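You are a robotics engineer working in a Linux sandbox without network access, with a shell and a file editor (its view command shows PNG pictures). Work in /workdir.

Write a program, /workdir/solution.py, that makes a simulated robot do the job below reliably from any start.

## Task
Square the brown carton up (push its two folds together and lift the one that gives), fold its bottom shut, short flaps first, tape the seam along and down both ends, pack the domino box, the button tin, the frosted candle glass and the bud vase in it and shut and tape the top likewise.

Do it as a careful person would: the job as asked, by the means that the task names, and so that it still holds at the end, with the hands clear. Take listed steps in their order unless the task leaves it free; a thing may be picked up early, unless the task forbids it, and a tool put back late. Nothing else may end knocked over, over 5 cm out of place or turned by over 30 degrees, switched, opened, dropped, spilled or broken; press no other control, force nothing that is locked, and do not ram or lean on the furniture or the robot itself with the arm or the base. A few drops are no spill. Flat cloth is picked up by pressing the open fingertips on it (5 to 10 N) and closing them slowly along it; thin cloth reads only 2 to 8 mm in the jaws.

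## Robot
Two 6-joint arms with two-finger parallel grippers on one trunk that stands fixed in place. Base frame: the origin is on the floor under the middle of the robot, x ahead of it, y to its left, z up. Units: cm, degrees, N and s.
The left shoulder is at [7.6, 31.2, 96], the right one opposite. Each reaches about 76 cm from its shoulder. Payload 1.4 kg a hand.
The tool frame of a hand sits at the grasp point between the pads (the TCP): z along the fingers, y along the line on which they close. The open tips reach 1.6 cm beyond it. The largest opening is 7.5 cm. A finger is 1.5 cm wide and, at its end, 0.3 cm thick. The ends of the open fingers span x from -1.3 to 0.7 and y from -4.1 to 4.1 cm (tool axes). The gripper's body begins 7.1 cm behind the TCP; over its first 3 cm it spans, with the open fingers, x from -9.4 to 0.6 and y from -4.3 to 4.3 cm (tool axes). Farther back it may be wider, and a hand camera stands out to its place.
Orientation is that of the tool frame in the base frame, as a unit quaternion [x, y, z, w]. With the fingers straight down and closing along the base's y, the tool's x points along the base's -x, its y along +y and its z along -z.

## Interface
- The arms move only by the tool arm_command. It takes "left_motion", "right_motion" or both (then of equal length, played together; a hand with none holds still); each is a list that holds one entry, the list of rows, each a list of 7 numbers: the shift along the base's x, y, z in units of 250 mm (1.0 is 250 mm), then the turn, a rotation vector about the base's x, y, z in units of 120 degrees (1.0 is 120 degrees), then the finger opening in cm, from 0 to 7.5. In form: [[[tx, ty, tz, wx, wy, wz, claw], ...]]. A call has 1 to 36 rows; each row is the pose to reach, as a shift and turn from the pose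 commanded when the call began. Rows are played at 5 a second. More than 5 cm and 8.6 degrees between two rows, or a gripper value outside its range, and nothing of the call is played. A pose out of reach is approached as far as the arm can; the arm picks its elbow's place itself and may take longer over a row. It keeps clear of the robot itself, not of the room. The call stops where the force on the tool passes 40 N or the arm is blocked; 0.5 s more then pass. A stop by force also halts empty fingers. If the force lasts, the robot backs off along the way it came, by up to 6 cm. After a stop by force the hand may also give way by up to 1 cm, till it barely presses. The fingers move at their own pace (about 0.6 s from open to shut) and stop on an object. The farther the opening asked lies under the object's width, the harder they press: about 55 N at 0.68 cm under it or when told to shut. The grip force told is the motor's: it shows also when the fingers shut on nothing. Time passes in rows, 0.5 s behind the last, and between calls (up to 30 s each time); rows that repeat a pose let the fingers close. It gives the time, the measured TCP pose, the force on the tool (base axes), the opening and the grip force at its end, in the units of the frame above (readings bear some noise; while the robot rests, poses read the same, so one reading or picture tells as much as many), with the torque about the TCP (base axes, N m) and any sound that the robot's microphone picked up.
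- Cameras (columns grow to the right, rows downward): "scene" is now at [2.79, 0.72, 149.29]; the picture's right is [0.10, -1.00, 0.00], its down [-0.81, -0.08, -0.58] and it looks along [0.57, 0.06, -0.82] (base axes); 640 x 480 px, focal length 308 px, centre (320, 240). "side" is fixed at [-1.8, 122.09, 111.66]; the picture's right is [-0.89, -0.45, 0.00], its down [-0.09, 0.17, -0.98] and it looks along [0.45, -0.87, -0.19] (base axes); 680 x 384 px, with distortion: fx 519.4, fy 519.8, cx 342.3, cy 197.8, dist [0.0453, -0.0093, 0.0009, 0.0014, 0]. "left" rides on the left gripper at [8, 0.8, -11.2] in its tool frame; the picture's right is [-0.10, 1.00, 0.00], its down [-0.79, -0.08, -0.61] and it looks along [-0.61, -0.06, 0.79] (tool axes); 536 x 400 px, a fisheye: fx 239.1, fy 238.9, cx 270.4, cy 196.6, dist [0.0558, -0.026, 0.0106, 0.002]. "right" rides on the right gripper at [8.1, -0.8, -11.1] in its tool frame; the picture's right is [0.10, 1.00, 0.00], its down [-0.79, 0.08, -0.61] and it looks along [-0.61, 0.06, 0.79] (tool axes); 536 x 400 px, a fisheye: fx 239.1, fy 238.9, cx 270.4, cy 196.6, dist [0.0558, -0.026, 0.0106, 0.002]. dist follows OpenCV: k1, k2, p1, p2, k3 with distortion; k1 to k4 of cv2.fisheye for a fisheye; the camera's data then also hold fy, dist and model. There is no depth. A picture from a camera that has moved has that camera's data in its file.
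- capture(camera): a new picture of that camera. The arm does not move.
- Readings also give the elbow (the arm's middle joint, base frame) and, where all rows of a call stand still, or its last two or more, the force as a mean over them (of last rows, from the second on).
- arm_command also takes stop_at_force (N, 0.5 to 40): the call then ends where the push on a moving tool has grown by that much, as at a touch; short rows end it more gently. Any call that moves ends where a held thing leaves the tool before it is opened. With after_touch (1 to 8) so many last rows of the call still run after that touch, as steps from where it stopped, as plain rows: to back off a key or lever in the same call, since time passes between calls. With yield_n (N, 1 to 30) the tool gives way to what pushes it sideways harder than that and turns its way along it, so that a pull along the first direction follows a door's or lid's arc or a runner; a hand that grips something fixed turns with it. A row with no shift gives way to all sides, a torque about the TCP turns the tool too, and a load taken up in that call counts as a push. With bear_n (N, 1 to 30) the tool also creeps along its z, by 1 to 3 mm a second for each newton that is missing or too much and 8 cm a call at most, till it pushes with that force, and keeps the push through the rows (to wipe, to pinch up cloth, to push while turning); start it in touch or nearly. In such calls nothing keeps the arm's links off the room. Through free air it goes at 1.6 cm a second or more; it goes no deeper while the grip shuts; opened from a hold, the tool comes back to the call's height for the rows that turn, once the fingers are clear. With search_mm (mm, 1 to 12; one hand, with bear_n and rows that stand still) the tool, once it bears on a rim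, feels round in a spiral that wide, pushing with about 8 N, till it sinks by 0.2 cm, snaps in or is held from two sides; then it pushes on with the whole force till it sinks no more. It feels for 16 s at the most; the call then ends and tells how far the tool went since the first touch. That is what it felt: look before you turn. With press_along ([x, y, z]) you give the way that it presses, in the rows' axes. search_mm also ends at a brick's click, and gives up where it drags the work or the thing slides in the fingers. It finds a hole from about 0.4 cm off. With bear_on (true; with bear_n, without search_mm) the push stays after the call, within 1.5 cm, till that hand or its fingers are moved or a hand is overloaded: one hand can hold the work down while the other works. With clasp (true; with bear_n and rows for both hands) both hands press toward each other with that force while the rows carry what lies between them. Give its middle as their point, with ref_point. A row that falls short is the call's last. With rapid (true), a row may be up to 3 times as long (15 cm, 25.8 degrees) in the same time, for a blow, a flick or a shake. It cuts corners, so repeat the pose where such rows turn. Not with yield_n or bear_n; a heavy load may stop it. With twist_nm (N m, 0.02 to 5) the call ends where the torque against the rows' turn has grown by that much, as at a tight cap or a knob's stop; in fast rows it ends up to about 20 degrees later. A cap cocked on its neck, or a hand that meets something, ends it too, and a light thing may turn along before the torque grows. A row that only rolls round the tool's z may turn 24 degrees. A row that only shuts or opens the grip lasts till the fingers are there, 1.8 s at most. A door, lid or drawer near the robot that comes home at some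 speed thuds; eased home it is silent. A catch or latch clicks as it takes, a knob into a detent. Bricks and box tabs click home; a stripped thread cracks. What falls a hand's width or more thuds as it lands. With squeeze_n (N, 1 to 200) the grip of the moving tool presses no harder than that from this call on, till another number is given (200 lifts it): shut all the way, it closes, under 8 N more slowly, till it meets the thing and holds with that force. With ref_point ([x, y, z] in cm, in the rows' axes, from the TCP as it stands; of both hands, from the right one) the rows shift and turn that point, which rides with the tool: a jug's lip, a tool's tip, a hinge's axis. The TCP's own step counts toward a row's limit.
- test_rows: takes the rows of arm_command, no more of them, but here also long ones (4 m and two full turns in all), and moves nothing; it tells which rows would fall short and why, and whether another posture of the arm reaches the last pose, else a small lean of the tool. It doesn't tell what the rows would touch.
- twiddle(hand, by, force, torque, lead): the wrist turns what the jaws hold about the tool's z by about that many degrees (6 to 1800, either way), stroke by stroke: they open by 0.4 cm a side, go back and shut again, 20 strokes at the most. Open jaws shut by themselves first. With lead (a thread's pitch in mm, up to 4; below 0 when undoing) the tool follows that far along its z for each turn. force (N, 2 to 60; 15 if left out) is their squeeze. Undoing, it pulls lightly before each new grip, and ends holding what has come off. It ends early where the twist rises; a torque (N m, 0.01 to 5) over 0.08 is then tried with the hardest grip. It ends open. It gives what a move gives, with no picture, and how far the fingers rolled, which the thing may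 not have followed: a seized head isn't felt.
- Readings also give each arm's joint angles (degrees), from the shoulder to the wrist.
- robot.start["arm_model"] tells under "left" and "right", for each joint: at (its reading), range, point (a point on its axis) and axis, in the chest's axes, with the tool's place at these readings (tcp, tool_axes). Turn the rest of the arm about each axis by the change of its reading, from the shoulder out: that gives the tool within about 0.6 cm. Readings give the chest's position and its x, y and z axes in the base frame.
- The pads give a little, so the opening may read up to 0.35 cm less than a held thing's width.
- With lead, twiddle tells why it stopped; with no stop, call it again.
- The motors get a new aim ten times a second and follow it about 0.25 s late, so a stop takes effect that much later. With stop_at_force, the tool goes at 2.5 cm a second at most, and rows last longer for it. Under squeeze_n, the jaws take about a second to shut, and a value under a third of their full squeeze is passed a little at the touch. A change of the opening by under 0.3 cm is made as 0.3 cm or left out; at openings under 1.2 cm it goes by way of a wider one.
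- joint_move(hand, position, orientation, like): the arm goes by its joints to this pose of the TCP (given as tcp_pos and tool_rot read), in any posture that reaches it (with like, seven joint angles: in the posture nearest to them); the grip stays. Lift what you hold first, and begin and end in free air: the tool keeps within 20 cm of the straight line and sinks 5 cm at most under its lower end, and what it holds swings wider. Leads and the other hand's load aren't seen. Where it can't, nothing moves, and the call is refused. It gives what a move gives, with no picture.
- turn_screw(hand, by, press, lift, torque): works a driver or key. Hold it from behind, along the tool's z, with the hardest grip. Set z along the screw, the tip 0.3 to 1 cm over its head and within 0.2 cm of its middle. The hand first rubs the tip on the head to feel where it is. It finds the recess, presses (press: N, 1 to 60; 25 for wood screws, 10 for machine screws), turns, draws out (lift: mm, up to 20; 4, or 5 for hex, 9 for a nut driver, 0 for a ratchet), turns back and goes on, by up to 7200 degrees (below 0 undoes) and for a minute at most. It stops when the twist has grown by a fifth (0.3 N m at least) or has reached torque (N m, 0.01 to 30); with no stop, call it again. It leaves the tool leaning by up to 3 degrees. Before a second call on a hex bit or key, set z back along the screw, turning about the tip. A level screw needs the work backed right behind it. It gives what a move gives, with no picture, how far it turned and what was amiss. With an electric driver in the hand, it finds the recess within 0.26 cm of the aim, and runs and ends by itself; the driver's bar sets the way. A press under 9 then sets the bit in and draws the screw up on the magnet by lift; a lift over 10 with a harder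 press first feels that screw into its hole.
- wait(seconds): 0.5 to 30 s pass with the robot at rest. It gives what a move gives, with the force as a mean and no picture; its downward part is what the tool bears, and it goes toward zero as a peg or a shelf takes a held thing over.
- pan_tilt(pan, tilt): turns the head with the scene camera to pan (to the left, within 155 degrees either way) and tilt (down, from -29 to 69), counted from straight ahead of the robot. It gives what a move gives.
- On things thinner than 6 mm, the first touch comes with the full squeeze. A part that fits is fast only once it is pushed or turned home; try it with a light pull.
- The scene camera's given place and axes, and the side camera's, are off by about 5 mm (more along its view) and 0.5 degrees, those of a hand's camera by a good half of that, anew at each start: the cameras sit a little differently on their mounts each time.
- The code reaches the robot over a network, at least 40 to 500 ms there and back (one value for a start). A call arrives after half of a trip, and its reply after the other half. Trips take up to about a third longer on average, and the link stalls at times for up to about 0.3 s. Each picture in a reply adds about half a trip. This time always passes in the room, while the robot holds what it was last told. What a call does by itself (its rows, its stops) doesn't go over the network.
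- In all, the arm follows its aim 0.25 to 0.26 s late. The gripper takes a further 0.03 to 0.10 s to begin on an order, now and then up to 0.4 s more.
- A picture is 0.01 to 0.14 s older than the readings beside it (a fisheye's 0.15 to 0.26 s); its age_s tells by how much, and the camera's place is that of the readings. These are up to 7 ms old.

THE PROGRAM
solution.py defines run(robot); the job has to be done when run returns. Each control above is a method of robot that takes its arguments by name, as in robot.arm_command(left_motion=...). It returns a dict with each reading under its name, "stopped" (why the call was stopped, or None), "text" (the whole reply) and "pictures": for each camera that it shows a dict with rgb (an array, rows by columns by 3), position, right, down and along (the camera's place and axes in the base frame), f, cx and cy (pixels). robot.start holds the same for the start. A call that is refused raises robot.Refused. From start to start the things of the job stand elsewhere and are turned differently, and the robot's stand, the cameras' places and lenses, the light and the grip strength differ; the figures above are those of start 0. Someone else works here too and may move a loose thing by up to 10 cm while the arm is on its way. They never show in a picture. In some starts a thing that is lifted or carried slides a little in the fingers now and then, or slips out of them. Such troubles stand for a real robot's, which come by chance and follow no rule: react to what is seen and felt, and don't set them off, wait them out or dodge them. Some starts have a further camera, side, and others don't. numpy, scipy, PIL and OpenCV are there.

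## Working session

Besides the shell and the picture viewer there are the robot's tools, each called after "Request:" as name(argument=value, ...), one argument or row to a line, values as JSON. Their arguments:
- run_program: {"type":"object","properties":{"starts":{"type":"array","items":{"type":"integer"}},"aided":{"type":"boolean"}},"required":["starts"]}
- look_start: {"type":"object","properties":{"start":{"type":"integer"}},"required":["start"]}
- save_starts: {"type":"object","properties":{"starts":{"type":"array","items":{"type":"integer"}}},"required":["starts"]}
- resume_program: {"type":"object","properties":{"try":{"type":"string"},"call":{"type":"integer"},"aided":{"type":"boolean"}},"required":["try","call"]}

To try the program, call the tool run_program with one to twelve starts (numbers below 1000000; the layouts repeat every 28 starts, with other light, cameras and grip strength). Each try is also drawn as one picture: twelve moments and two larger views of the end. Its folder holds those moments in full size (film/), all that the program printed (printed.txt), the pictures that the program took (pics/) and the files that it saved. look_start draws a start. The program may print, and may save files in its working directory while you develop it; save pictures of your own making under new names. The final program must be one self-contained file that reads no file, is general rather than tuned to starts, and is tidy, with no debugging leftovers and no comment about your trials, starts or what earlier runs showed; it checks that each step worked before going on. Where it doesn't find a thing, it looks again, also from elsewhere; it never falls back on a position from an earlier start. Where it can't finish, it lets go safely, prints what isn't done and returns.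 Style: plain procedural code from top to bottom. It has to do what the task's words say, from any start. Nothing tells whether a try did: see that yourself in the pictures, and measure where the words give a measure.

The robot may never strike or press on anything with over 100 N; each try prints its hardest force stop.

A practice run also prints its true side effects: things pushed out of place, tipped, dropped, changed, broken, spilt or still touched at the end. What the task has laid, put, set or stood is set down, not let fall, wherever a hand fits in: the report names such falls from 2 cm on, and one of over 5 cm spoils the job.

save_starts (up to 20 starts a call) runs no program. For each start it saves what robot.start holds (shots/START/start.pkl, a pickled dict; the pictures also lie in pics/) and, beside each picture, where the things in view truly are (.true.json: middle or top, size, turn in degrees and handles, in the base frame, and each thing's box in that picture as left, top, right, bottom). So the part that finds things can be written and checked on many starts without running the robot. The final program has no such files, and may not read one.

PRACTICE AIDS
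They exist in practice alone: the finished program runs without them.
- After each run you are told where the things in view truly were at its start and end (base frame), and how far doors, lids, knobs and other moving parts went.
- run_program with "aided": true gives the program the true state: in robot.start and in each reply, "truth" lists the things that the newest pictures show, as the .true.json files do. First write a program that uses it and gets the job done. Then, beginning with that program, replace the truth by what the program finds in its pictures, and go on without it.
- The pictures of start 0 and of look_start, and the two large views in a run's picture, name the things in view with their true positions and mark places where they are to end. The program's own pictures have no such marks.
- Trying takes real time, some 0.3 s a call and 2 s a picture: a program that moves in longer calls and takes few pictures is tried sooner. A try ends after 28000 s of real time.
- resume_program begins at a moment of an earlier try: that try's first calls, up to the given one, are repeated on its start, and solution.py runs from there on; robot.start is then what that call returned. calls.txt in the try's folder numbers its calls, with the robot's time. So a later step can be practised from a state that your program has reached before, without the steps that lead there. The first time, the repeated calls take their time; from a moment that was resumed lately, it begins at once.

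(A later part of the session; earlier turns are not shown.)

Request:
run_program(
  starts=[140,141,142,143,144,145,146,147,149,152],
  aided=true,
)

```text
start 140: the program ran to its end; ended at 1250 s after 670 calls; force stops 0; side effects: none; picture: runs/132_start140/film.png
truly, at the start (base frame, cm): brown carton middle [51.7, 3.0, 74.2], turned -109.0 degrees; domino box middle [59.1, 27.3, 75.7], turned 164.0 degrees; brown carton inside top [47.5, 4.4, 81.8], turned -109.0 degrees; button tin middle [66.0, 39.7, 75.7], turned -44.0 degrees; frosted candle glass middle [42.8, -30.8, 77.2], turned -21.0 degrees; bud vase middle [64.6, -17.7, 77.6], turned -165.0 degrees; brown carton back bottom flap middle [38.5, -8.4, 75.1], turned to 0.0 degrees (shut 90.0, open 0.0); brown carton right bottom flap middle [37.7, -11.8, 74.4], turned to -0.0 degrees (shut 90.0, open 0.0); brown carton back wall middle [46.9, -11.2, 75.1], turned to 178.0 degrees (shut 90.0, open 0.0); short shaker middle [42.5, 35.0, 76.7], turned -101.0 degrees; brown carton front bottom flap middle [43.3, 5.8, 74.2], turned to 0.0 degrees (shut 90.0, open 0.0); brown carton back top flap middle [55.3, -14.1, 75.1], turned to 0.0 degrees (shut 90.0, open 0.0); brown carton left bottom flap middle [44.8, 9.0, 74.8], turned to 0.0 degrees (shut 90.0, open 0.0); brown carton left wall middle [52.9, 6.3, 74.8], turned to 2.0 degrees (shut 90.0, open 0.0); brown carton front top flap middle [60.2, 0.1, 74.2], turned to 0.0 degrees (shut 90.0, open 0.0); tall shaker middle [46.5, 21.0, 78.7], turned -81.0 degrees
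truly, at the end (base frame, cm): brown carton middle [43.3, -5.7, 79.2], turned 167.0 degrees; domino box middle [47.5, 5.7, 76.3], turned 168.0 degrees; brown carton inside top [45.0, 1.8, 74.8], turned 167.0 degrees; button tin middle [45.8, -1.7, 76.3], turned -11.0 degrees; frosted candle glass middle [36.5, 0.2, 77.9], turned 63.0 degrees; bud vase middle [37.5, 7.6, 78.3], turned -57.0 degrees; short shaker middle [42.5, 35.0, 76.7], turned -101.0 degrees; tall shaker middle [46.5, 21.0, 78.7], turned -81.0 degrees; red tape gun middle [55.0, -45.4, 76.9], turned 6.0 degrees; brown carton right top flap middle [37.7, 3.5, 83.9], turned to 90.0 degrees (shut 90.0, open 0.0); brown carton back top flap middle [45.5, 5.6, 84.3], turned to 90.3 degrees (shut 90.0, open 0.0)
truly, parts that move: brown carton back bottom flap turns from 90 (shut) to 0 (open) degrees: 0 at the start, -6.9 to 90.4 on the way, 90 at the end; brown carton right bottom flap turns from 90 (shut) to 0 (open) degrees: -0 at the start, -0 to 159 on the way, 89.7 at the end; brown carton back wall turns from 90 (shut) to 0 (open) degrees: 178 at the start, 52.8 to 178 on the way, 91.4 at the end; brown carton front bottom flap turns from 90 (shut) to 0 (open) degrees: 0 at the start, -6.4 to 90.4 on the way, 90 at the end; brown carton back top flap turns from 90 (shut) to 0 (open) degrees: 0 at the start, -1.4 to 90.3 on the way, 90.3 at the end; brown carton left bottom flap turns from 90 (shut) to 0 (open) degrees: 0 at the start, 0 to 171.9 on the way, 89.7 at the end; brown carton left wall turns from 90 (shut) to 0 (open) degrees: 2 at the start, 2 to 127.2 on the way, 88.6 at the end; brown carton front top flap turns from 90 (shut) to 0 (open) degrees: 0 at the start, -17.8 to 90.3 on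 the way, 90.3 at the end
prepare t=228: stopped in row 6 (left hand): the held thing left the tool; the comman
prepare t=257: stopped in row 3 (left hand): the held thing left the tool; the comman

start 141: the program ran to its end; ended at 1397 s after 702 calls; force stops 0; side effects: none; picture: runs/132_start141/film.png
truly, at the start (base frame, cm): brown carton middle [33.3, 4.8, 74.2], turned -94.0 degrees; domino box middle [46.7, 23.7, 75.7], turned 36.0 degrees; brown carton inside top [28.9, 5.1, 81.8], turned -94.0 degrees; button tin middle [60.7, 35.5, 75.7], turned -139.0 degrees; frosted candle glass middle [56.8, -15.4, 77.2], turned 36.0 degrees; bud vase middle [49.5, -27.3, 77.6], turned 168.0 degrees; short shaker middle [27.5, 40.0, 76.7], turned -101.0 degrees; red tape gun middle [39.9, -40.8, 76.9], turned 6.0 degrees; tall shaker middle [31.5, 26.0, 78.7], turned -81.0 degrees; brown carton right wall middle [32.2, -13.7, 74.4], turned to 2.0 degrees (shut 90.0, open 0.0); brown carton right bottom flap middle [23.7, -13.1, 74.4], turned to -0.0 degrees (shut 90.0, open 0.0); brown carton right top flap middle [40.7, -14.2, 74.4], turned to -0.0 degrees (shut 90.0, open 0.0); brown carton back wall middle [32.4, -10.2, 75.1], turned to 178.0 degrees (shut 90.0, open 0.0); brown carton back bottom flap middle [23.5, -9.6, 75.1], turned to 0.0 degrees (shut 90.0, open 0.0); brown carton back top flap middle [41.3, -10.7, 75.1], turned to 0.0 degrees (shut 90.0, open 0.0)
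truly, at the end (base frame, cm): brown carton middle [41.2, -6.0, 79.2], turned 167.0 degrees; domino box middle [46.0, 5.0, 76.3], turned -14.0 degrees; brown carton inside top [42.9, 1.5, 74.8], turned 167.0 degrees; button tin middle [43.8, -2.1, 76.3], turned 171.0 degrees; frosted candle glass middle [34.7, 0.2, 77.9], turned 45.0 degrees; bud vase middle [35.3, 7.8, 78.3], turned -164.0 degrees; short shaker middle [27.5, 40.0, 76.7], turned -101.0 degrees; tall shaker middle [31.5, 26.0, 78.7], turned -81.0 degrees; red tape gun middle [40.0, -40.6, 76.9], turned 5.0 degrees; brown carton back top flap middle [43.5, 5.3, 84.3], turned to 90.3 degrees (shut 90.0, open 0.0); brown carton back wall middle [44.3, 9.0, 79.2], turned to 91.4 degrees (shut 90.0, open 0.0); brown carton right top flap middle [35.6, 3.3, 83.9], turned to 90.0 degrees (shut 90.0, open 0.0)
truly, parts that move: brown carton right wall turns from 90 (shut) to 0 (open) degrees: 2 at the start, 2 to 126.9 on the way, 88.6 at the end; brown carton right bottom flap turns from 90 (shut) to 0 (open) degrees: -0 at the start, -0 to 162.6 on the way, 89.7 at the end; brown carton right top flap turns from 90 (shut) to 0 (open) degrees: -0 at the start, -2.5 to 112.5 on the way, 90 at the end; brown carton back wall turns from 90 (shut) to 0 (open) degrees: 178 at the start, 53.1 to 178 on the way, 91.4 at the end; brown carton back bottom flap turns from 90 (shut) to 0 (open) degrees: 0 at the start, -7.3 to 90.4 on the way, 90 at the end; brown carton back top flap turns from 90 (shut) to 0 (open) degrees: 0 at the start, -1.3 to 90.3 on the way, 90.3 at the end; brown carton left wall turns from 90 (shut) to 0 (open) degrees: 2 at the start, 2 to 126.9 on the way, 88.6 at the end; brown carton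 left top flap turns from 90 (shut) to 0 (open) degrees: 0 at the start, -5.5 to 138.4 on the way, 90 at the end
pack t=855: stopped in row 4 (left hand): the held thing left the tool; the comman

start 142: the program ran to its end; ended at 1161 s after 650 calls; force stops 0; side effects: none; picture: runs/132_start142/film.png
truly, at the start (base frame, cm): brown carton middle [45.9, 0.6, 74.2], turned -94.0 degrees; domino box middle [76.9, 38.0, 75.7], turned -177.0 degrees; brown carton inside top [41.4, 0.9, 81.8], turned -94.0 degrees; button tin middle [66.2, 24.9, 75.7], turned 152.0 degrees; frosted candle glass middle [71.4, -9.8, 77.2], turned 155.0 degrees; bud vase middle [73.3, -26.9, 77.6], turned -66.0 degrees; short shaker middle [42.5, 40.0, 76.7], turned -101.0 degrees; tall shaker middle [46.5, 26.0, 78.7], turned -81.0 degrees; red tape gun middle [54.9, -40.8, 76.9], turned 6.0 degrees; brown carton right bottom flap middle [36.0, -17.3, 74.4], turned to -0.0 degrees (shut 90.0, open 0.0); brown carton back bottom flap middle [35.9, -13.7, 75.1], turned to 0.0 degrees (shut 90.0, open 0.0); brown carton back wall middle [44.7, -14.4, 75.1], turned to 178.0 degrees (shut 90.0, open 0.0)
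truly, at the end (base frame, cm): brown carton middle [43.9, -5.1, 79.2], turned 170.0 degrees; domino box middle [47.8, 6.2, 76.3], turned 171.0 degrees; brown carton inside top [45.3, 2.5, 74.8], turned 170.0 degrees; button tin middle [46.3, -1.0, 76.3], turned 175.0 degrees; frosted candle glass middle [37.4, 0.5, 77.9], turned -64.0 degrees; bud vase middle [37.8, 8.2, 78.3], turned 121.0 degrees; short shaker middle [42.5, 40.0, 76.7], turned -101.0 degrees; tall shaker middle [46.5, 26.0, 78.7], turned -81.0 degrees; red tape gun middle [54.2, -40.8, 76.9], turned 7.0 degrees; brown carton back top flap middle [45.6, 6.4, 84.3], turned to 90.3 degrees (shut 90.0, open 0.0); brown carton back wall middle [46.3, 10.1, 79.2], turned to 91.4 degrees (shut 90.0, open 0.0); brown carton right top flap middle [37.9, 3.9, 83.9], turned to 90.0 degrees (shut 90.0, open 0.0)
truly, parts that move: brown carton right bottom flap turns from 90 (shut) to 0 (open) degrees: -0 at the start, -0 to 163.1 on the way, 89.8 at the end; brown carton back bottom flap turns from 90 (shut) to 0 (open) degrees: 0 at the start, -7.7 to 90.3 on the way, 90 at the end; brown carton back wall turns from 90 (shut) to 0 (open) degrees: 178 at the start, 54 to 178 on the way, 91.4 at the end; brown carton left bottom flap turns from 90 (shut) to 0 (open) degrees: 0 at the start, 0 to 170.3 on the way, 89.7 at the end; brown carton left wall turns from 90 (shut) to 0 (open) degrees: 2 at the start, 2 to 126 on the way, 88.6 at the end; brown carton front bottom flap turns from 90 (shut) to 0 (open) degrees: 0 at the start, -5.8 to 90.3 on the way, 90 at the end; brown carton left top flap turns from 90 (shut) to 0 (open) degrees: 0 at the start, -5.6 to 137.9 on the way, 90 at the end; brown carton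 front top flap turns from 90 (shut) to 0 (open) degrees: 0 at the start, -4 to 90.3 on the way, 90.3 at the end

start 143: the program ran to its end; ended at 1300 s after 684 calls; force stops 0; side effects: none; picture: runs/132_start143/film.png
truly, at the start (base frame, cm): brown carton middle [34.5, 5.5, 74.2], turned -90.0 degrees; domino box middle [55.8, 20.7, 75.7], turned -171.0 degrees; brown carton inside top [30.0, 5.5, 81.8], turned -90.0 degrees; button tin middle [54.7, 30.5, 75.7], turned 125.0 degrees; frosted candle glass middle [54.8, -4.5, 77.2], turned -79.0 degrees; bud vase middle [51.6, -26.7, 77.6], turned -38.0 degrees; short shaker middle [27.5, 40.0, 76.7], turned -101.0 degrees; brown carton back wall middle [34.5, -9.5, 75.1], turned to 178.0 degrees (shut 90.0, open 0.0); brown carton back bottom flap middle [25.6, -9.5, 75.1], turned to 0.0 degrees (shut 90.0, open 0.0); brown carton back top flap middle [43.4, -9.5, 75.1], turned to 0.0 degrees (shut 90.0, open 0.0); brown carton front bottom flap middle [25.6, 5.5, 74.2], turned to 0.0 degrees (shut 90.0, open 0.0); tall shaker middle [31.5, 26.0, 78.7], turned -81.0 degrees; brown carton left wall middle [34.5, 9.0, 74.8], turned to 2.0 degrees (shut 90.0, open 0.0); brown carton left bottom flap middle [26.0, 9.0, 74.8], turned to 0.0 degrees (shut 90.0, open 0.0); brown carton front top flap middle [43.4, 5.5, 74.2], turned to 0.0 degrees (shut 90.0, open 0.0); brown carton left top flap middle [43.0, 9.0, 74.8], turned to 0.0 degrees (shut 90.0, open 0.0)
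truly, at the end (base frame, cm): brown carton middle [41.4, -5.0, 79.2], turned 170.0 degrees; domino box middle [44.9, 6.2, 76.3], turned 171.0 degrees; brown carton inside top [42.7, 2.6, 74.8], turned 170.0 degrees; button tin middle [42.8, -1.0, 76.3], turned 175.0 degrees; frosted candle glass middle [34.4, 1.0, 77.9], turned -80.0 degrees; bud vase middle [35.1, 9.0, 78.3], turned 49.0 degrees; short shaker middle [27.5, 40.0, 76.7], turned -101.0 degrees; tall shaker middle [31.5, 26.0, 78.7], turned -81.0 degrees; red tape gun middle [40.1, -41.1, 76.9], turned 5.0 degrees; brown carton back top flap middle [43.0, 6.5, 84.3], turned to 90.3 degrees (shut 90.0, open 0.0); brown carton back wall middle [43.6, 10.2, 79.2], turned to 91.4 degrees (shut 90.0, open 0.0); brown carton right top flap middle [35.3, 4.0, 83.9], turned to 90.0 degrees (shut 90.0, open 0.0)
truly, parts that move: brown carton back wall turns from 90 (shut) to 0 (open) degrees: 178 at the start, 55.6 to 178 on the way, 91.4 at the end; brown carton back bottom flap turns from 90 (shut) to 0 (open) degrees: 0 at the start, -5 to 90.4 on the way, 90 at the end; brown carton back top flap turns from 90 (shut) to 0 (open) degrees: 0 at the start, -1 to 90.3 on the way, 90.3 at the end; brown carton front bottom flap turns from 90 (shut) to 0 (open) degrees: 0 at the start, -7.2 to 90.3 on the way, 90 at the end; brown carton left wall turns from 90 (shut) to 0 (open) degrees: 2 at the start, 2 to 124.4 on the way, 88.6 at the end; brown carton left bottom flap turns from 90 (shut) to 0 (open) degrees: 0 at the start, 0 to 168.8 on the way, 89.7 at the end; brown carton front top flap turns from 90 (shut) to 0 (open) degrees: 0 at the start, -10.3 to 90.3 on the way, 90.3 at the end; brown carton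 left top flap turns from 90 (shut) to 0 (open) degrees: 0 at the start, -6.2 to 138 on the way, 90 at the end

start 144: the program ran to its end; ended at 1472 s after 781 calls; force stops 0; side effects: none; picture: runs/132_start144/film.png
truly, at the start (base frame, cm): brown carton middle [30.2, -5.4, 74.2], turned -66.0 degrees; domino box middle [64.3, 27.1, 75.7], turned 155.0 degrees; brown carton inside top [26.2, -7.2, 81.8], turned -66.0 degrees; button tin middle [54.3, 15.8, 75.7], turned -42.0 degrees; frosted candle glass middle [53.7, -10.8, 77.2], turned -112.0 degrees; bud vase middle [56.2, -21.0, 77.6], turned 88.0 degrees; short shaker middle [27.5, 40.0, 76.7], turned -101.0 degrees; brown carton back wall middle [36.4, -19.1, 75.1], turned to 178.0 degrees (shut 90.0, open 0.0); brown carton back bottom flap middle [28.3, -22.7, 75.1], turned to 0.0 degrees (shut 90.0, open 0.0); brown carton front bottom flap middle [22.1, -9.0, 74.2], turned to 0.0 degrees (shut 90.0, open 0.0); brown carton left bottom flap middle [21.0, -5.7, 74.8], turned to 0.0 degrees (shut 90.0, open 0.0); brown carton left wall middle [28.8, -2.2, 74.8], turned to 2.0 degrees (shut 90.0, open 0.0); brown carton back top flap middle [44.5, -15.4, 75.1], turned to 0.0 degrees (shut 90.0, open 0.0); tall shaker middle [31.5, 26.0, 78.7], turned -81.0 degrees; brown carton right top flap middle [45.6, -18.8, 74.4], turned to -0.0 degrees (shut 90.0, open 0.0); brown carton front top flap middle [38.3, -1.8, 74.2], turned to 0.0 degrees (shut 90.0, open 0.0)
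truly, at the end (base frame, cm): brown carton middle [41.5, -6.0, 79.2], turned 167.0 degrees; domino box middle [46.4, 4.2, 76.4], turned 163.0 degrees; brown carton inside top [43.2, 1.5, 74.8], turned 167.0 degrees; button tin middle [44.2, -2.0, 76.3], turned -12.0 degrees; frosted candle glass middle [35.3, 0.4, 77.9], turned -41.0 degrees; bud vase middle [36.2, 8.2, 78.3], turned 120.0 degrees; short shaker middle [27.5, 40.0, 76.7], turned -101.0 degrees; tall shaker middle [31.5, 26.0, 78.7], turned -81.0 degrees; red tape gun middle [40.2, -40.9, 76.9], turned 6.0 degrees; brown carton back top flap middle [43.8, 5.3, 84.3], turned to 90.3 degrees (shut 90.0, open 0.0); brown carton right top flap middle [35.9, 3.3, 83.9], turned to 90.0 degrees (shut 90.0, open 0.0); brown carton back wall middle [44.7, 9.1, 79.2], turned to 91.3 degrees (shut 90.0, open 0.0)
truly, parts that move: brown carton back wall turns from 90 (shut) to 0 (open) degrees: 178 at the start, 55.2 to 178 on the way, 91.3 at the end; brown carton back bottom flap turns from 90 (shut) to 0 (open) degrees: 0 at the start, -6.7 to 90.4 on the way, 90 at the end; brown carton front bottom flap turns from 90 (shut) to 0 (open) degrees: 0 at the start, -5.4 to 90.3 on the way, 90 at the end; brown carton left bottom flap turns from 90 (shut) to 0 (open) degrees: 0 at the start, 0 to 167.7 on the way, 89.7 at the end; brown carton left wall turns from 90 (shut) to 0 (open) degrees: 2 at the start, 2 to 124.8 on the way, 88.7 at the end; brown carton back top flap turns from 90 (shut) to 0 (open) degrees: 0 at the start, -0.8 to 90.3 on the way, 90.3 at the end; brown carton right top flap turns from 90 (shut) to 0 (open) degrees: -0 at the start, -0 to 111.3 on the way, 90 at the end; brown carton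 front top flap turns from 90 (shut) to 0 (open) degrees: 0 at the start, -8.2 to 90.3 on the way, 90.3 at the end
make_room t=158: stopped in row 5 (left hand): the held thing left the tool; the comman
make_room t=264: the frosted candle glass is not where it was
pack t=876: stopped in row 4 (left hand): the held thing left the tool; the comman
seal t=1254: stopped in row 6 (right hand): the held thing left the tool; the comma

start 145: the program ran to its end; ended at 1242 s after 685 calls; force stops 0; side effects: none; picture: runs/132_start145/film.png
truly, at the start (base frame, cm): brown carton middle [40.0, 0.5, 74.2], turned -64.0 degrees; domino box middle [59.5, 24.2, 75.7], turned 39.0 degrees; brown carton inside top [35.9, -1.4, 81.8], turned -64.0 degrees; button tin middle [51.2, 42.5, 75.7], turned -45.0 degrees; frosted candle glass middle [64.0, 0.1, 77.2], turned 93.0 degrees; bud vase middle [61.6, -25.0, 77.6], turned 88.0 degrees; tall shaker middle [41.5, 26.0, 78.7], turned -81.0 degrees; brown carton left wall middle [38.4, 3.7, 74.8], turned to 2.0 degrees (shut 90.0, open 0.0); brown carton left top flap middle [46.1, 7.4, 74.8], turned to 0.0 degrees (shut 90.0, open 0.0); short shaker middle [37.5, 40.0, 76.7], turned -101.0 degrees; brown carton left bottom flap middle [30.8, 0.0, 74.8], turned to 0.0 degrees (shut 90.0, open 0.0); brown carton front top flap middle [48.0, 4.4, 74.2], turned to 0.0 degrees (shut 90.0, open 0.0); brown carton front bottom flap middle [31.9, -3.3, 74.2], turned to 0.0 degrees (shut 90.0, open 0.0); red tape gun middle [49.9, -40.8, 76.9], turned 6.0 degrees; brown carton right bottom flap middle [40.3, -19.8, 74.4], turned to -0.0 degrees (shut 90.0, open 0.0); brown carton back bottom flap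 middle [38.5, -16.8, 75.1], turned to 0.0 degrees (shut 90.0, open 0.0)
truly, at the end (base frame, cm): brown carton middle [41.8, -5.8, 79.2], turned 167.0 degrees; domino box middle [46.2, 4.8, 76.3], turned -12.0 degrees; brown carton inside top [43.5, 1.7, 74.8], turned 167.0 degrees; button tin middle [44.2, -1.9, 76.3], turned -10.0 degrees; frosted candle glass middle [34.7, 0.5, 77.9], turned -124.0 degrees; bud vase middle [36.0, 8.5, 78.3], turned -161.0 degrees; short shaker middle [37.5, 40.0, 76.7], turned -101.0 degrees; tall shaker middle [41.5, 26.0, 78.7], turned -81.0 degrees; red tape gun middle [49.2, -40.5, 76.9], turned 6.0 degrees; brown carton back top flap middle [44.0, 5.5, 84.3], turned to 90.3 degrees (shut 90.0, open 0.0); brown carton back wall middle [44.8, 9.3, 79.2], turned to 91.3 degrees (shut 90.0, open 0.0); brown carton right top flap middle [36.1, 3.4, 83.9], turned to 90.0 degrees (shut 90.0, open 0.0)
truly, parts that move: brown carton left wall turns from 90 (shut) to 0 (open) degrees: 2 at the start, 2 to 126.9 on the way, 88.7 at the end; brown carton left top flap turns from 90 (shut) to 0 (open) degrees: 0 at the start, -5.5 to 137.6 on the way, 90 at the end; brown carton left bottom flap turns from 90 (shut) to 0 (open) degrees: 0 at the start, 0 to 170.4 on the way, 89.7 at the end; brown carton front top flap turns from 90 (shut) to 0 (open) degrees: 0 at the start, -8.7 to 90.3 on the way, 90.3 at the end; brown carton front bottom flap turns from 90 (shut) to 0 (open) degrees: 0 at the start, -6.7 to 90.3 on the way, 90 at the end; brown carton right bottom flap turns from 90 (shut) to 0 (open) degrees: -0 at the start, -0 to 163.4 on the way, 89.7 at the end; brown carton back bottom flap turns from 90 (shut) to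 0 (open) degrees: 0 at the start, -6.4 to 90.3 on the way, 90 at the end; brown carton back top flap turns from 90 (shut) to 0 (open) degrees: 0 at the start, 0 to 90.3 on the way, 90.3 at the end

start 146: the program ran to its end; ended at 1141 s after 663 calls; force stops 0; side effects: none; picture: runs/132_start146/film.png
truly, at the start (base frame, cm): brown carton middle [46.4, -4.3, 74.2], turned -82.0 degrees; domino box middle [64.8, 27.9, 75.7], turned 166.0 degrees; brown carton inside top [42.0, -4.9, 81.8], turned -82.0 degrees; button tin middle [64.5, 39.4, 75.7], turned 34.0 degrees; frosted candle glass middle [64.4, 0.4, 77.2], turned -70.0 degrees; bud vase middle [70.5, -11.4, 77.6], turned -121.0 degrees; brown carton front bottom flap middle [37.6, -5.6, 74.2], turned to 0.0 degrees (shut 90.0, open 0.0); brown carton left bottom flap middle [37.5, -2.0, 74.8], turned to 0.0 degrees (shut 90.0, open 0.0); brown carton back bottom flap middle [39.8, -20.4, 75.1], turned to 0.0 degrees (shut 90.0, open 0.0); short shaker middle [42.5, 40.0, 76.7], turned -101.0 degrees; brown carton left wall middle [45.9, -0.8, 74.8], turned to 2.0 degrees (shut 90.0, open 0.0); brown carton back wall middle [48.6, -19.1, 75.1], turned to 178.0 degrees (shut 90.0, open 0.0); tall shaker middle [46.5, 26.0, 78.7], turned -81.0 degrees; brown carton left top flap middle [54.3, 0.4, 74.8], turned to 0.0 degrees (shut 90.0, open 0.0); brown carton front top flap middle [55.2, -3.0, 74.2], turned to 0.0 degrees (shut 90.0, open 0.0); brown carton back top flap middle [57.4, -17.8, 75.1], turned to 0.0 degrees (shut 90.0, open 0.0)
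truly, at the end (base frame, cm): brown carton middle [43.4, -4.9, 79.2], turned 170.0 degrees; domino box middle [47.1, 5.9, 76.3], turned 170.0 degrees; brown carton inside top [44.7, 2.7, 74.8], turned 170.0 degrees; button tin middle [46.1, -0.8, 76.3], turned -10.0 degrees; frosted candle glass middle [36.8, 0.2, 77.9], turned 46.0 degrees; bud vase middle [37.5, 8.0, 78.3], turned 20.0 degrees; short shaker middle [42.5, 40.0, 76.7], turned -101.0 degrees; tall shaker middle [46.5, 26.0, 78.7], turned -81.0 degrees; red tape gun middle [54.1, -40.4, 76.9], turned 7.0 degrees; brown carton back top flap middle [45.1, 6.5, 84.3], turned to 90.3 degrees (shut 90.0, open 0.0); brown carton back wall middle [45.7, 10.3, 79.2], turned to 91.4 degrees (shut 90.0, open 0.0); brown carton right top flap middle [37.3, 4.0, 83.9], turned to 90.0 degrees (shut 90.0, open 0.0)
truly, parts that move: brown carton front bottom flap turns from 90 (shut) to 0 (open) degrees: 0 at the start, -6 to 90.3 on the way, 90 at the end; brown carton left bottom flap turns from 90 (shut) to 0 (open) degrees: 0 at the start, 0 to 170.9 on the way, 89.7 at the end; brown carton back bottom flap turns from 90 (shut) to 0 (open) degrees: 0 at the start, -5.2 to 90.3 on the way, 90 at the end; brown carton left wall turns from 90 (shut) to 0 (open) degrees: 2 at the start, 2 to 123.9 on the way, 88.6 at the end; brown carton back wall turns from 90 (shut) to 0 (open) degrees: 178 at the start, 56.2 to 178 on the way, 91.4 at the end; brown carton left top flap turns from 90 (shut) to 0 (open) degrees: 0 at the start, -5.6 to 136.9 on the way, 90 at the end; brown carton front top flap turns from 90 (shut) to 0 (open) degrees: 0 at the start, -15.4 to 90.3 on the way, 90.3 at the end; brown carton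 back top flap turns from 90 (shut) to 0 (open) degrees: 0 at the start, -0.7 to 90.3 on the way, 90.3 at the end

start 147: the program ran to its end; ended at 1371 s after 698 calls; force stops 0; side effects: none; picture: runs/132_start147/film.png
truly, at the start (base frame, cm): brown carton middle [48.5, -1.9, 74.2], turned -95.0 degrees; domino box middle [53.7, 20.5, 75.7], turned -93.0 degrees; brown carton inside top [44.1, -1.5, 81.8], turned -95.0 degrees; button tin middle [70.5, 0.8, 75.7], turned 29.0 degrees; frosted candle glass middle [43.0, -36.8, 77.2], turned 110.0 degrees; bud vase middle [72.8, -19.4, 77.6], turned -68.0 degrees; short shaker middle [42.5, 30.0, 76.7], turned -101.0 degrees; brown carton back bottom flap middle [38.4, -16.1, 75.1], turned to 0.0 degrees (shut 90.0, open 0.0); brown carton right bottom flap middle [38.5, -19.6, 74.4], turned to -0.0 degrees (shut 90.0, open 0.0); brown carton back wall middle [47.3, -16.8, 75.1], turned to 178.0 degrees (shut 90.0, open 0.0); brown carton front bottom flap middle [39.6, -1.2, 74.2], turned to 0.0 degrees (shut 90.0, open 0.0); brown carton left bottom flap middle [40.3, 2.3, 74.8], turned to 0.0 degrees (shut 90.0, open 0.0); tall shaker middle [46.5, 16.0, 78.7], turned -81.0 degrees; brown carton back top flap middle [56.1, -17.5, 75.1], turned to 0.0 degrees (shut 90.0, open 0.0); brown carton left wall middle [48.8, 1.6, 74.8], turned to 2.0 degrees (shut 90.0, open 0.0); brown carton front top flap middle [57.4, -2.6, 74.2], turned to 0.0 degrees (shut 90.0, open 0.0)
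truly, at the end (base frame, cm): brown carton middle [46.0, -10.5, 79.2], turned 168.0 degrees; domino box middle [50.3, 0.8, 76.3], turned -15.0 degrees; brown carton inside top [47.6, -3.0, 74.8], turned 168.0 degrees; button tin middle [48.5, -6.5, 76.3], turned -8.0 degrees; frosted candle glass middle [39.2, -4.3, 77.9], turned -154.0 degrees; bud vase middle [40.5, 3.0, 78.3], turned 16.0 degrees; short shaker middle [42.5, 30.0, 76.7], turned -101.0 degrees; red tape gun middle [54.3, -50.5, 76.9], turned 6.0 degrees; tall shaker middle [46.3, 16.5, 78.7], turned -82.0 degrees; brown carton front top flap middle [46.8, -6.7, 84.3], turned to 90.3 degrees (shut 90.0, open 0.0)
truly, parts that move: brown carton back bottom flap turns from 90 (shut) to 0 (open) degrees: 0 at the start, -8.6 to 90.4 on the way, 90 at the end; brown carton right bottom flap turns from 90 (shut) to 0 (open) degrees: -0 at the start, -0 to 159 on the way, 89.7 at the end; brown carton back wall turns from 90 (shut) to 0 (open) degrees: 178 at the start, 52.1 to 178 on the way, 91.5 at the end; brown carton front bottom flap turns from 90 (shut) to 0 (open) degrees: 0 at the start, -5.7 to 90.3 on the way, 90 at the end; brown carton left bottom flap turns from 90 (shut) to 0 (open) degrees: 0 at the start, 0 to 171 on the way, 89.7 at the end; brown carton back top flap turns from 90 (shut) to 0 (open) degrees: 0 at the start, -1.6 to 90.3 on the way, 90.3 at the end; brown carton left wall turns from 90 (shut) to 0 (open) degrees: 2 at the start, 2 to 127.9 on the way, 88.5 at the end; brown carton front top flap turns from 90 (shut) to 0 (open) degrees: 0 at the start, -18.8 to 90.3 on the way, 90.3 at the end
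pack t=774: the domino box is not where it was

start 149: the program ran to its end; ended at 1509 s after 676 calls; force stops 0; side effects: none; picture: runs/132_start149/film.png
truly, at the start (base frame, cm): domino box middle [63.1, 34.8, 75.7], turned -136.0 degrees; brown carton inside top [39.5, 4.7, 81.8], turned -82.0 degrees; button tin middle [67.3, 9.0, 75.7], turned 12.0 degrees; frosted candle glass middle [65.8, -6.9, 77.2], turned 120.0 degrees; bud vase middle [49.0, -24.7, 77.6], turned -51.0 degrees; brown carton left bottom flap middle [35.0, 7.6, 74.8], turned to 0.0 degrees (shut 90.0, open 0.0); brown carton front bottom flap middle [35.1, 4.1, 74.2], turned to 0.0 degrees (shut 90.0, open 0.0); tall shaker middle [41.5, 26.0, 78.7], turned -81.0 degrees; brown carton left wall middle [43.4, 8.8, 74.8], turned to 2.0 degrees (shut 90.0, open 0.0); brown carton left top flap middle [51.8, 9.9, 74.8], turned to 0.0 degrees (shut 90.0, open 0.0); brown carton front top flap middle [52.7, 6.5, 74.2], turned to 0.0 degrees (shut 90.0, open 0.0); brown carton back bottom flap middle [37.1, -10.8, 75.1], turned to 0.0 degrees (shut 90.0, open 0.0); red tape gun middle [49.9, -40.8, 76.9], turned 6.0 degrees; short shaker middle [37.5, 40.0, 76.7], turned -101.0 degrees; brown carton back wall middle [45.9, -9.6, 75.1], turned to 178.0 degrees (shut 90.0, open 0.0); brown carton right bottom flap middle [38.0, -14.2, 74.4], turned to -0.0 degrees (shut 90.0, open 0.0)
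truly, at the end (base frame, cm): brown carton middle [41.8, -4.9, 79.2], turned 167.0 degrees; domino box middle [45.9, 6.0, 76.3], turned 167.0 degrees; brown carton inside top [43.5, 2.6, 74.8], turned 167.0 degrees; button tin middle [43.8, -0.8, 76.3], turned -13.0 degrees; frosted candle glass middle [35.8, 1.2, 77.9], turned -122.0 degrees; bud vase middle [35.9, 9.4, 78.3], turned 32.0 degrees; short shaker middle [37.5, 40.0, 76.7], turned -101.0 degrees; tall shaker middle [41.5, 26.0, 78.7], turned -81.0 degrees; red tape gun middle [50.1, -40.5, 76.9], turned 6.0 degrees; brown carton back top flap middle [44.0, 6.4, 84.3], turned to 90.3 degrees (shut 90.0, open 0.0); brown carton back wall middle [44.8, 10.2, 79.2], turned to 91.5 degrees (shut 90.0, open 0.0); brown carton right top flap middle [36.1, 4.3, 83.9], turned to 90.0 degrees (shut 90.0, open 0.0)
truly, parts that move: brown carton left bottom flap turns from 90 (shut) to 0 (open) degrees: 0 at the start, 0 to 171 on the way, 89.7 at the end; brown carton front bottom flap turns from 90 (shut) to 0 (open) degrees: 0 at the start, -6 to 90.4 on the way, 90 at the end; brown carton left wall turns from 90 (shut) to 0 (open) degrees: 2 at the start, 2 to 125.2 on the way, 88.5 at the end; brown carton left top flap turns from 90 (shut) to 0 (open) degrees: 0 at the start, -5.8 to 137.5 on the way, 90 at the end; brown carton front top flap turns from 90 (shut) to 0 (open) degrees: 0 at the start, -13.7 to 90.3 on the way, 90.3 at the end; brown carton back bottom flap turns from 90 (shut) to 0 (open) degrees: 0 at the start, -6.9 to 90.4 on the way, 90 at the end; brown carton back wall turns from 90 (shut) to 0 (open) degrees: 178 at the start, 54.8 to 178 on the way, 91.5 at the end; brown carton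 right bottom flap turns from 90 (shut) to 0 (open) degrees: -0 at the start, -0 to 161.6 on the way, 89.7 at the end
prepare t=289: the button tin is not where it was

start 152: the program ran to its end; ended at 1346 s after 767 calls; force stops 0; side effects: none; picture: runs/132_start152/film.png
truly, at the start (base frame, cm): brown carton middle [47.5, -5.3, 74.2], turned -76.0 degrees; domino box middle [63.3, 32.9, 75.7], turned -40.0 degrees; brown carton inside top [43.2, -6.4, 81.8], turned -76.0 degrees; button tin middle [60.3, 17.9, 75.7], turned -137.0 degrees; frosted candle glass middle [71.1, -24.0, 77.2], turned -95.0 degrees; bud vase middle [70.8, -14.0, 77.6], turned -142.0 degrees; brown carton front bottom flap middle [38.9, -7.5, 74.2], turned to 0.0 degrees (shut 90.0, open 0.0); brown carton back bottom flap middle [42.7, -22.0, 75.1], turned to 0.0 degrees (shut 90.0, open 0.0); brown carton left bottom flap middle [38.4, -4.0, 74.8], turned to 0.0 degrees (shut 90.0, open 0.0); short shaker middle [42.5, 35.0, 76.7], turned -101.0 degrees; brown carton back wall middle [51.3, -19.8, 75.1], turned to 178.0 degrees (shut 90.0, open 0.0); brown carton left wall middle [46.7, -1.9, 74.8], turned to 2.0 degrees (shut 90.0, open 0.0); brown carton left top flap middle [54.9, 0.2, 74.8], turned to 0.0 degrees (shut 90.0, open 0.0); brown carton front top flap middle [56.2, -3.1, 74.2], turned to 0.0 degrees (shut 90.0, open 0.0); brown carton back top flap middle [59.9, -17.6, 75.1], turned to 0.0 degrees (shut 90.0, open 0.0); tall shaker middle [46.5, 21.0, 78.7], turned -81.0 degrees
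truly, at the end (base frame, cm): brown carton middle [43.4, -5.8, 79.2], turned 168.0 degrees; domino box middle [47.7, 5.1, 76.3], turned -14.0 degrees; brown carton inside top [45.1, 1.7, 74.8], turned 168.0 degrees; button tin middle [45.5, -1.6, 76.3], turned 168.0 degrees; frosted candle glass middle [36.8, 0.3, 77.9], turned 65.0 degrees; bud vase middle [37.4, 7.9, 78.3], turned 10.0 degrees; short shaker middle [42.5, 35.0, 76.7], turned -101.0 degrees; tall shaker middle [46.5, 21.0, 78.7], turned -81.0 degrees; red tape gun middle [54.7, -46.0, 76.9], turned 6.0 degrees; brown carton right top flap middle [37.8, 3.4, 83.9], turned to 90.0 degrees (shut 90.0, open 0.0)
truly, parts that move: brown carton front bottom flap turns from 90 (shut) to 0 (open) degrees: 0 at the start, -7.3 to 90.3 on the way, 90 at the end; brown carton back bottom flap turns from 90 (shut) to 0 (open) degrees: 0 at the start, -7.8 to 90.3 on the way, 90 at the end; brown carton left bottom flap turns from 90 (shut) to 0 (open) degrees: 0 at the start, 0 to 170.2 on the way, 89.7 at the end; brown carton back wall turns from 90 (shut) to 0 (open) degrees: 178 at the start, 54 to 178 on the way, 91.2 at the end; brown carton left wall turns from 90 (shut) to 0 (open) degrees: 2 at the start, 2 to 126 on the way, 88.8 at the end; brown carton left top flap turns from 90 (shut) to 0 (open) degrees: 0 at the start, -5.7 to 138.6 on the way, 90 at the end; brown carton front top flap turns from 90 (shut) to 0 (open) degrees: 0 at the start, -6.2 to 90.3 on the way, 90.3 at the end; brown carton back top flap turns from 90 (shut) to 0 (open) degrees: 0 at the start, -0.5 to 90.3 on the way, 90.3 at the end
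prepare t=198: stopped in row 5 (left hand): the held thing left the tool; the comman
seal t=606: the tape does not stick to the far end
pack t=896: stopped in row 1 (left hand): the held thing left the tool; the comman
```

```bash
cd /workdir && grep '^tape ' runs/132_*/log.txt | head -150; grep -h 'The carton\|Not done' runs/132_*/printed.txt
```

```text
runs/132_start140/log.txt:tape scene 9988888888888889888999888999889999999999999999889
runs/132_start140/log.txt:tape right 667899999999999
runs/132_start140/log.txt:tape scene 9988888889988888898888999999999999999999999999999
runs/132_start140/log.txt:tape right 677999999999999
runs/132_start141/log.txt:tape scene 9988878888898888888888899888888887788888888888889
runs/132_start141/log.txt:tape right 667889999999999
runs/132_start141/log.txt:tape scene 9988998888888888888888888888888988889999989999999
runs/132_start141/log.txt:tape right 556899999999999
runs/132_start142/log.txt:tape scene 9988888888899999999999998999899999998999999999988
runs/132_start142/log.txt:tape right 788999999999999
runs/132_start142/log.txt:tape scene 9999988889888889999888999999999999999999999999999
runs/132_start142/log.txt:tape right 657899999999999
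runs/132_start143/log.txt:tape scene 9988888988888888888888888888888888888888888888878
runs/132_start143/log.txt:tape right 778999999999988
runs/132_start143/log.txt:tape scene 9988888888888888888889888888888888889889899999999
runs/132_start143/log.txt:tape right 566799999988888
runs/132_start144/log.txt:tape scene 9988888888888888888888888878887888888888888888779
runs/132_start144/log.txt:tape right 887999999999988
runs/132_start144/log.txt:tape scene 9988888888888888888888888888888888888888888999999
runs/132_start144/log.txt:tape right 565799999887767
runs/132_start145/log.txt:tape scene 9988888888888888888888888888998888899899999998878
runs/132_start145/log.txt:tape right 677998888888889
runs/132_start145/log.txt:tape scene 9988888999888889998899888888999899999999999999999
runs/132_start145/log.txt:tape right 677999999999999
runs/132_start146/log.txt:tape scene 9998888888888888888888888889999899999999999998878
runs/132_start146/log.txt:tape right 556789999999999
runs/132_start146/log.txt:tape scene 9988898888888888889999998889999999999999999999999
runs/132_start146/log.txt:tape right 566789999999999
runs/132_start147/log.txt:tape scene 9999889999989999999889998889999999999999999999879
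runs/132_start147/log.txt:tape right 789999999999999
runs/132_start147/log.txt:tape scene 9999999999888899899899999999999999999999999999999
runs/132_start147/log.txt:tape right 556899999999998
runs/132_start149/log.txt:tape scene 9888888888888888888878888888888888888899889999889
runs/132_start149/log.txt:tape right 667999999999999
runs/132_start149/log.txt:tape scene 9988889988888888888888888888999999999999999999989
runs/132_start149/log.txt:tape right 777999999999999
runs/132_start152/log.txt:tape scene 9988888999889998888888989999999999999999999999989
runs/132_start152/log.txt:tape right 888999999999999
runs/132_start152/log.txt:tape scene 9999989999899999999989888999999999999999999999999
runs/132_start152/log.txt:tape right 766899999999999
```

```bash
cd /workdir && cat src/45_tape.py
```

```text
# ---------------------------------------------------------------- the tape gun

# Points in the gun's own axes: toward its nose, toward its roll, and up as it lies on the table.
HANDLE = vec(-5.3, -1.72, -0.7)
ROLLER = vec(14.1, -5.1, 0)
# The two holds on the gun: the point that is gripped, and the tool's axes.
CARRYING = (vec(-8.5, -1.72, -0.7), DOWN)
WORKING = (HANDLE, rot(Y, -10) @ DOWN @ rot(Z, 180))
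ASIDE = -0.3 * X        # how far across the seam the left hand has to aim, as far as that has been felt


def gun_grasp(place, point, axes):
    B = rot(Z, place[1])
    return vec(*place[0][:2], TABLE + 2.6) + B @ point, B @ axes


def gun_at(mid, A, spot, tilt, ahead=0.0, down=0.0, roller=ROLLER):
    """The pose with the roller at a spot (across, along, up) of the carton, pushing along the seam and down.

    Where the arm would be nearly stretched, the gun is tilted less."""
    for slope in tilt - np.arange(11):
        nose, roll = A @ vec(0, -cos(slope), -sin(slope)), A @ vec(0, -sin(slope), cos(slope))
        B = np.column_stack([nose, roll, np.cross(nose, roll)])
        p, R = mid + A @ spot + B @ (HANDLE - roller), B @ WORKING[1]
        if joints_for('right', p, R)[0][2] > 48:
            break
    return (*loaded('right', p, R, ahead * A[:, 1] - down * Z, WORKING[1].T @ (roller - HANDLE)), 0)


def on_gun(points):
    """Where the arm's readings put these points of the gun in the hand."""
    p, R = pose('right')
    return p + (points - HANDLE) @ WORKING[1] @ R.T


def roller_astray(pic, A):
    """How far from where the arm's readings put it a picture shows the band of yellow tape under the roller."""
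    band = on_gun(ROLLER + rounded((0.3, -2.4), (0.3, 2.4), middle=(0.85, -0.7)))
    view = zoomed(pic, band, 5, 220)
    yellow = np.clip(-6 * view['tints'][..., 1] - 2, -1, 1)

    def worth(off):
        inside = paint(view, [band + A @ vec(*off, 0)]) > 0
        return yellow[inside].sum() / max(inside.sum(), 1) - spill(yellow, inside) - 0.003 * np.linalg.norm(off) ** 3
    starts = itertools.product((-2, 0, 2), range(-3, 4))
    off, shows = max((climb(worth, start, vec(0.8, 0.8)) for start in starts), key=lambda found: found[1])
    print('roller', off, shows * 10)
    return vec(*off, 0) * (shows > 0.1)


def bare(camera, mid, A, line):
    """How many cm of a line on the carton, with a point every half cm, show no tape."""
    pic = picture(camera)
    spots = mid + (np.array(line)[:, None] + np.arange(-1.0, 1.1, 0.5)[:, None] * X) @ A.T
    tape = sample(likeness(pic['tints'], 'orange'), project(pic, spots))
    print('tape', camera, ''.join('%d' % np.clip(5 * (v + 1), 0, 9) for v in tape.mean(1)))
    return 0.5 * (tape.mean(1) < 0.3).sum()


def tape_missing(mid, A):
    """How many cm of the seam and of the two ends show no tape. The far end is seen by the right hand's camera."""
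    heights = np.arange(2, 4.6, 0.5)
    missing = bare('scene', mid, A, [(0, along, 5.6) for along in np.arange(-10.5, 10.6, 0.5)] + [(0, 11.4, up) for up in heights])
    if missing < 1:
        p, R = mid + A @ vec(-8, -18, 9), leaning(rot(Z, 60) @ X, 45) @ rot(Z, -60)
        before = (p + vec(-9, -4, 4), R, 7.5)
        move(right=swing('right', before) + [(p, R, 7.5)], speed=15)
        bare('right', mid, A, [(0, -11.4, up) for up in np.arange(-2, 5.1, 0.5)])
        move(right=before, speed=15)
        rest('right')
    return missing


def tape(mid, A, strokes):
    """Holds the flaps shut and runs the gun up the far end, along the seam and down the near end.

    The stroke is added to strokes once the far end is taped. Before each edge the push is taken off, or the soft
    arm would fling the roller over it."""
    roller = ROLLER.copy()  # where the roller truly is in the gun's axes, as far as that has been seen and felt
    trim = np.zeros(3)      # how much farther the arm has to be sent to get it to a spot
    sounds = []

    def go(along, up, tilt, ahead=0.0, down=0.0, free=(0, 0)):
        spot, droop = vec(0, along, up), 3 * (roller - ROLLER)[1]
        sounds.append(move(right=gun_at(mid, A, spot + trim, tilt + droop, ahead, down, roller), speed=5, turn=20))
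        at = A.T @ (on_gun(roller) - mid)
        trim[:] = np.clip(trim + np.clip(spot - at, -2, 2) * vec(0.4, *free), -2.5, 2.5)
        roll_log((along, up, tilt, ahead, down), at, trim, sounds[-1] + ' ' + str(roller - ROLLER))
        if abs(at[0]) > 3 or (down > 3 and (at[2] < 4 or at[1] < along - 2.5)):
            raise Trouble('the roller has left the seam')
        return at

    def truly_off(by):
        roller[:] += WORKING[1] @ pose('right')[1].T @ A @ by

    def astride_seam(along, up, down, width, lean, ahead=0.0):
        return tips_at('left', mid + A @ (ASIDE + vec(0, along, up)), leaning(-A @ rot(Z, -24) @ Y, lean), width, ahead * A[:, 1] - down * Z)

    def beside_seam(across, up, down, lean, ahead=0.0):
        return tips_at('left', mid + A @ vec(across, -2, up), leaning(-A[:, 0], lean), 6, ahead * A[:, 1] - down * Z)

    # Shut the flaps, and see where the carton and the roller have got to.
    move(left=swing('left', astride_seam(5.5, 16, 0, 7.5, 34)))
    move(left=[astride_seam(5.5, *step) for step in ((9.5, 0, 7.5, 34), (7.5, 10, 7.5, 34), (6, 16, 6, 34), (6, 18, 5.5, 34, -1.5))], speed=6); angles()
    across, _, up = A.T @ (fingertips('left') - mid) - ASIDE
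    print('press', across, up, ASIDE[0])
    move(right=swing('right', gun_at(mid, A, vec(-14, -12, 12), 72)), speed=12, turn=30)
    move(right=gun_at(mid, A, vec(-8.5, -12, 9), 77), speed=5)
    call('wait', seconds=1)
    pic = picture('scene')
    _, shows, numbers = fit_carton(pic, vec(*carton_numbers()[:4], 90, 90, 90, 90))
    print('held', shows * 10, numbers, numbers[:3] - carton_numbers()[:3])
    if shows < 0.2 or (not strokes and (abs(across) > 2.2 or up < 3.8 or numbers[4:6].min() < 62)):
        ASIDE[0] = np.clip(ASIDE[0] - np.clip(across, -1, 1), -2.3, 1.7)
        raise Trouble('the flaps do not lie shut')
    expect(mid=numbers[:2], turn=numbers[2], flaps=[90, 90, 90, 90])
    mid, A = vec(*numbers[:2], mid[2]), rot(Z, numbers[2]); mark('aim')
    truly_off(roller_astray(pic, A) - (0.25, -0.5, 1.0)[len(strokes) % 3] * X)

    # The far end. Fresh tape is heard to rip off the roll; if it is not, the roller is too far to one side.
    go(-15, 8, 78)
    for dodge in (0, 1.1, -2.2):
        truly_off(dodge * X)
        go(-14.5, 0.4, 84)
        go(-14.5, -0.8, 84, free=(0, 0.6))
        sounds.clear()
        at, up = go(-12.6, -0.8, 84, 7), -0.8
        while at[2] < 3.5 and up < 8:
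            up += 1.2 if at[2] < 1.5 else 0.7
            at = go(-12.6, up, 84, 7)
        if 'rip' in ''.join(sounds):
            break
        go(-13.5, up, 84)
    else:
        raise Trouble('the tape does not stick to the far end')
    strokes.append(mid)
    up = min(up, at[2] + 0.5)
    at = go(-12.6, up, 83, 1.5)
    truly_off(np.clip(-12.3 - at[1], -1.5, 1) * (at[1] < -10.6) * Y)
    while at[2] < 5.8 and up < 12:
        up += 0.8
        at = go(-12.6, up, 83, 1.5)

    # The seam. Halfway, the left hand makes way for the gun.
    for _ in range(6):
        if go(-9.6, 6.9, 80, 0, 0.5, (0.5, 0))[1] > -10.3:
            break
    for along, tilt, down in ((-10.2, 77, 4), (-10.0, 75, 8), (-7.5, 73, 9)):
        go(along, 6.7, tilt, 0, down, (0.6, 0))
    move(left=astride_seam(6, 6, 14, 5.5, 47), speed=6, turn=20)
    at = go(-3, 6.7, 72, 0, 9, (0.6, 0))
    truly_off(vec(-0.15, 0, 6.5 - at[2])); mark('half')
    move(left=[astride_seam(7, 6, 0, 5.5, 47), astride_seam(8, 8.5, 0, 5.5, 47)], speed=8); angles()
    move(left=[shifted('left', 12 * A[:, 0], 6), beside_seam(13, 10, 0, 47)])
    move(left=[beside_seam(*step, 47) for step in ((6, 8, 0), (5.7, 6, 0), (5.7, 6, 17))], speed=6); angles()
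    for along, tilt, down in ((3, 55, 9), (7, 46, 9), (10.2, 41, 8)):
        truly_off((6.5 - go(along, 6.7, tilt, 0, down, (0.6, 0))[2]) * Z)

    # The near end, with the left hand back by the seam, and a tilt that brings the blade to the tape.
    move(left=[beside_seam(*step) for step in ((5.7, 6, 0, 47), (5.7, 8, 0, 47), (2, 8, 0, 34), (2, 6, 0, 34), (2, 6, 20, 34),
                                               (2, 6, 20, 34, 2.5))], speed=8); angles()
    go(11.0, 6.7, 40, 0, 3)
    truly_off(0.55 * X)
    for along, up in ((14.2, 6.9), (14.2, 3.8), (13.4, 3.4)):
        go(along, up, 38, free=(0.6, 0.6 * (up < 5)))
    for up, push in ((3.3, 3), (3.3, 7), (1.5, 7), (0.2, 7), (0.2, 7), (0.2, 7)):
        if go(12.6, up, 38 if up > 3 else 41, -push, 0, (0, 0.6))[2] < 0.7:
            break
    for tilt, push in ((46, 6), (51, 4.5), (55, 3)):
        if 'snap' not in ''.join(sounds).split('rip')[-1]:
            go(12.6, 0.3, tilt, -push)
    move(right=gun_at(mid, A, vec(0, 16, 2), 50, roller=roller), speed=5)
    move(right=[gun_at(mid, A, vec(0, 17, 13), 55), gun_at(mid, A, vec(-15, 9, 14), 48)], speed=12)
    move(left=[beside_seam(*step) for step in ((2, 6, 20, 34), (2, 6, 0, 34), (9, 15, 0, 47))], speed=8); angles()
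```

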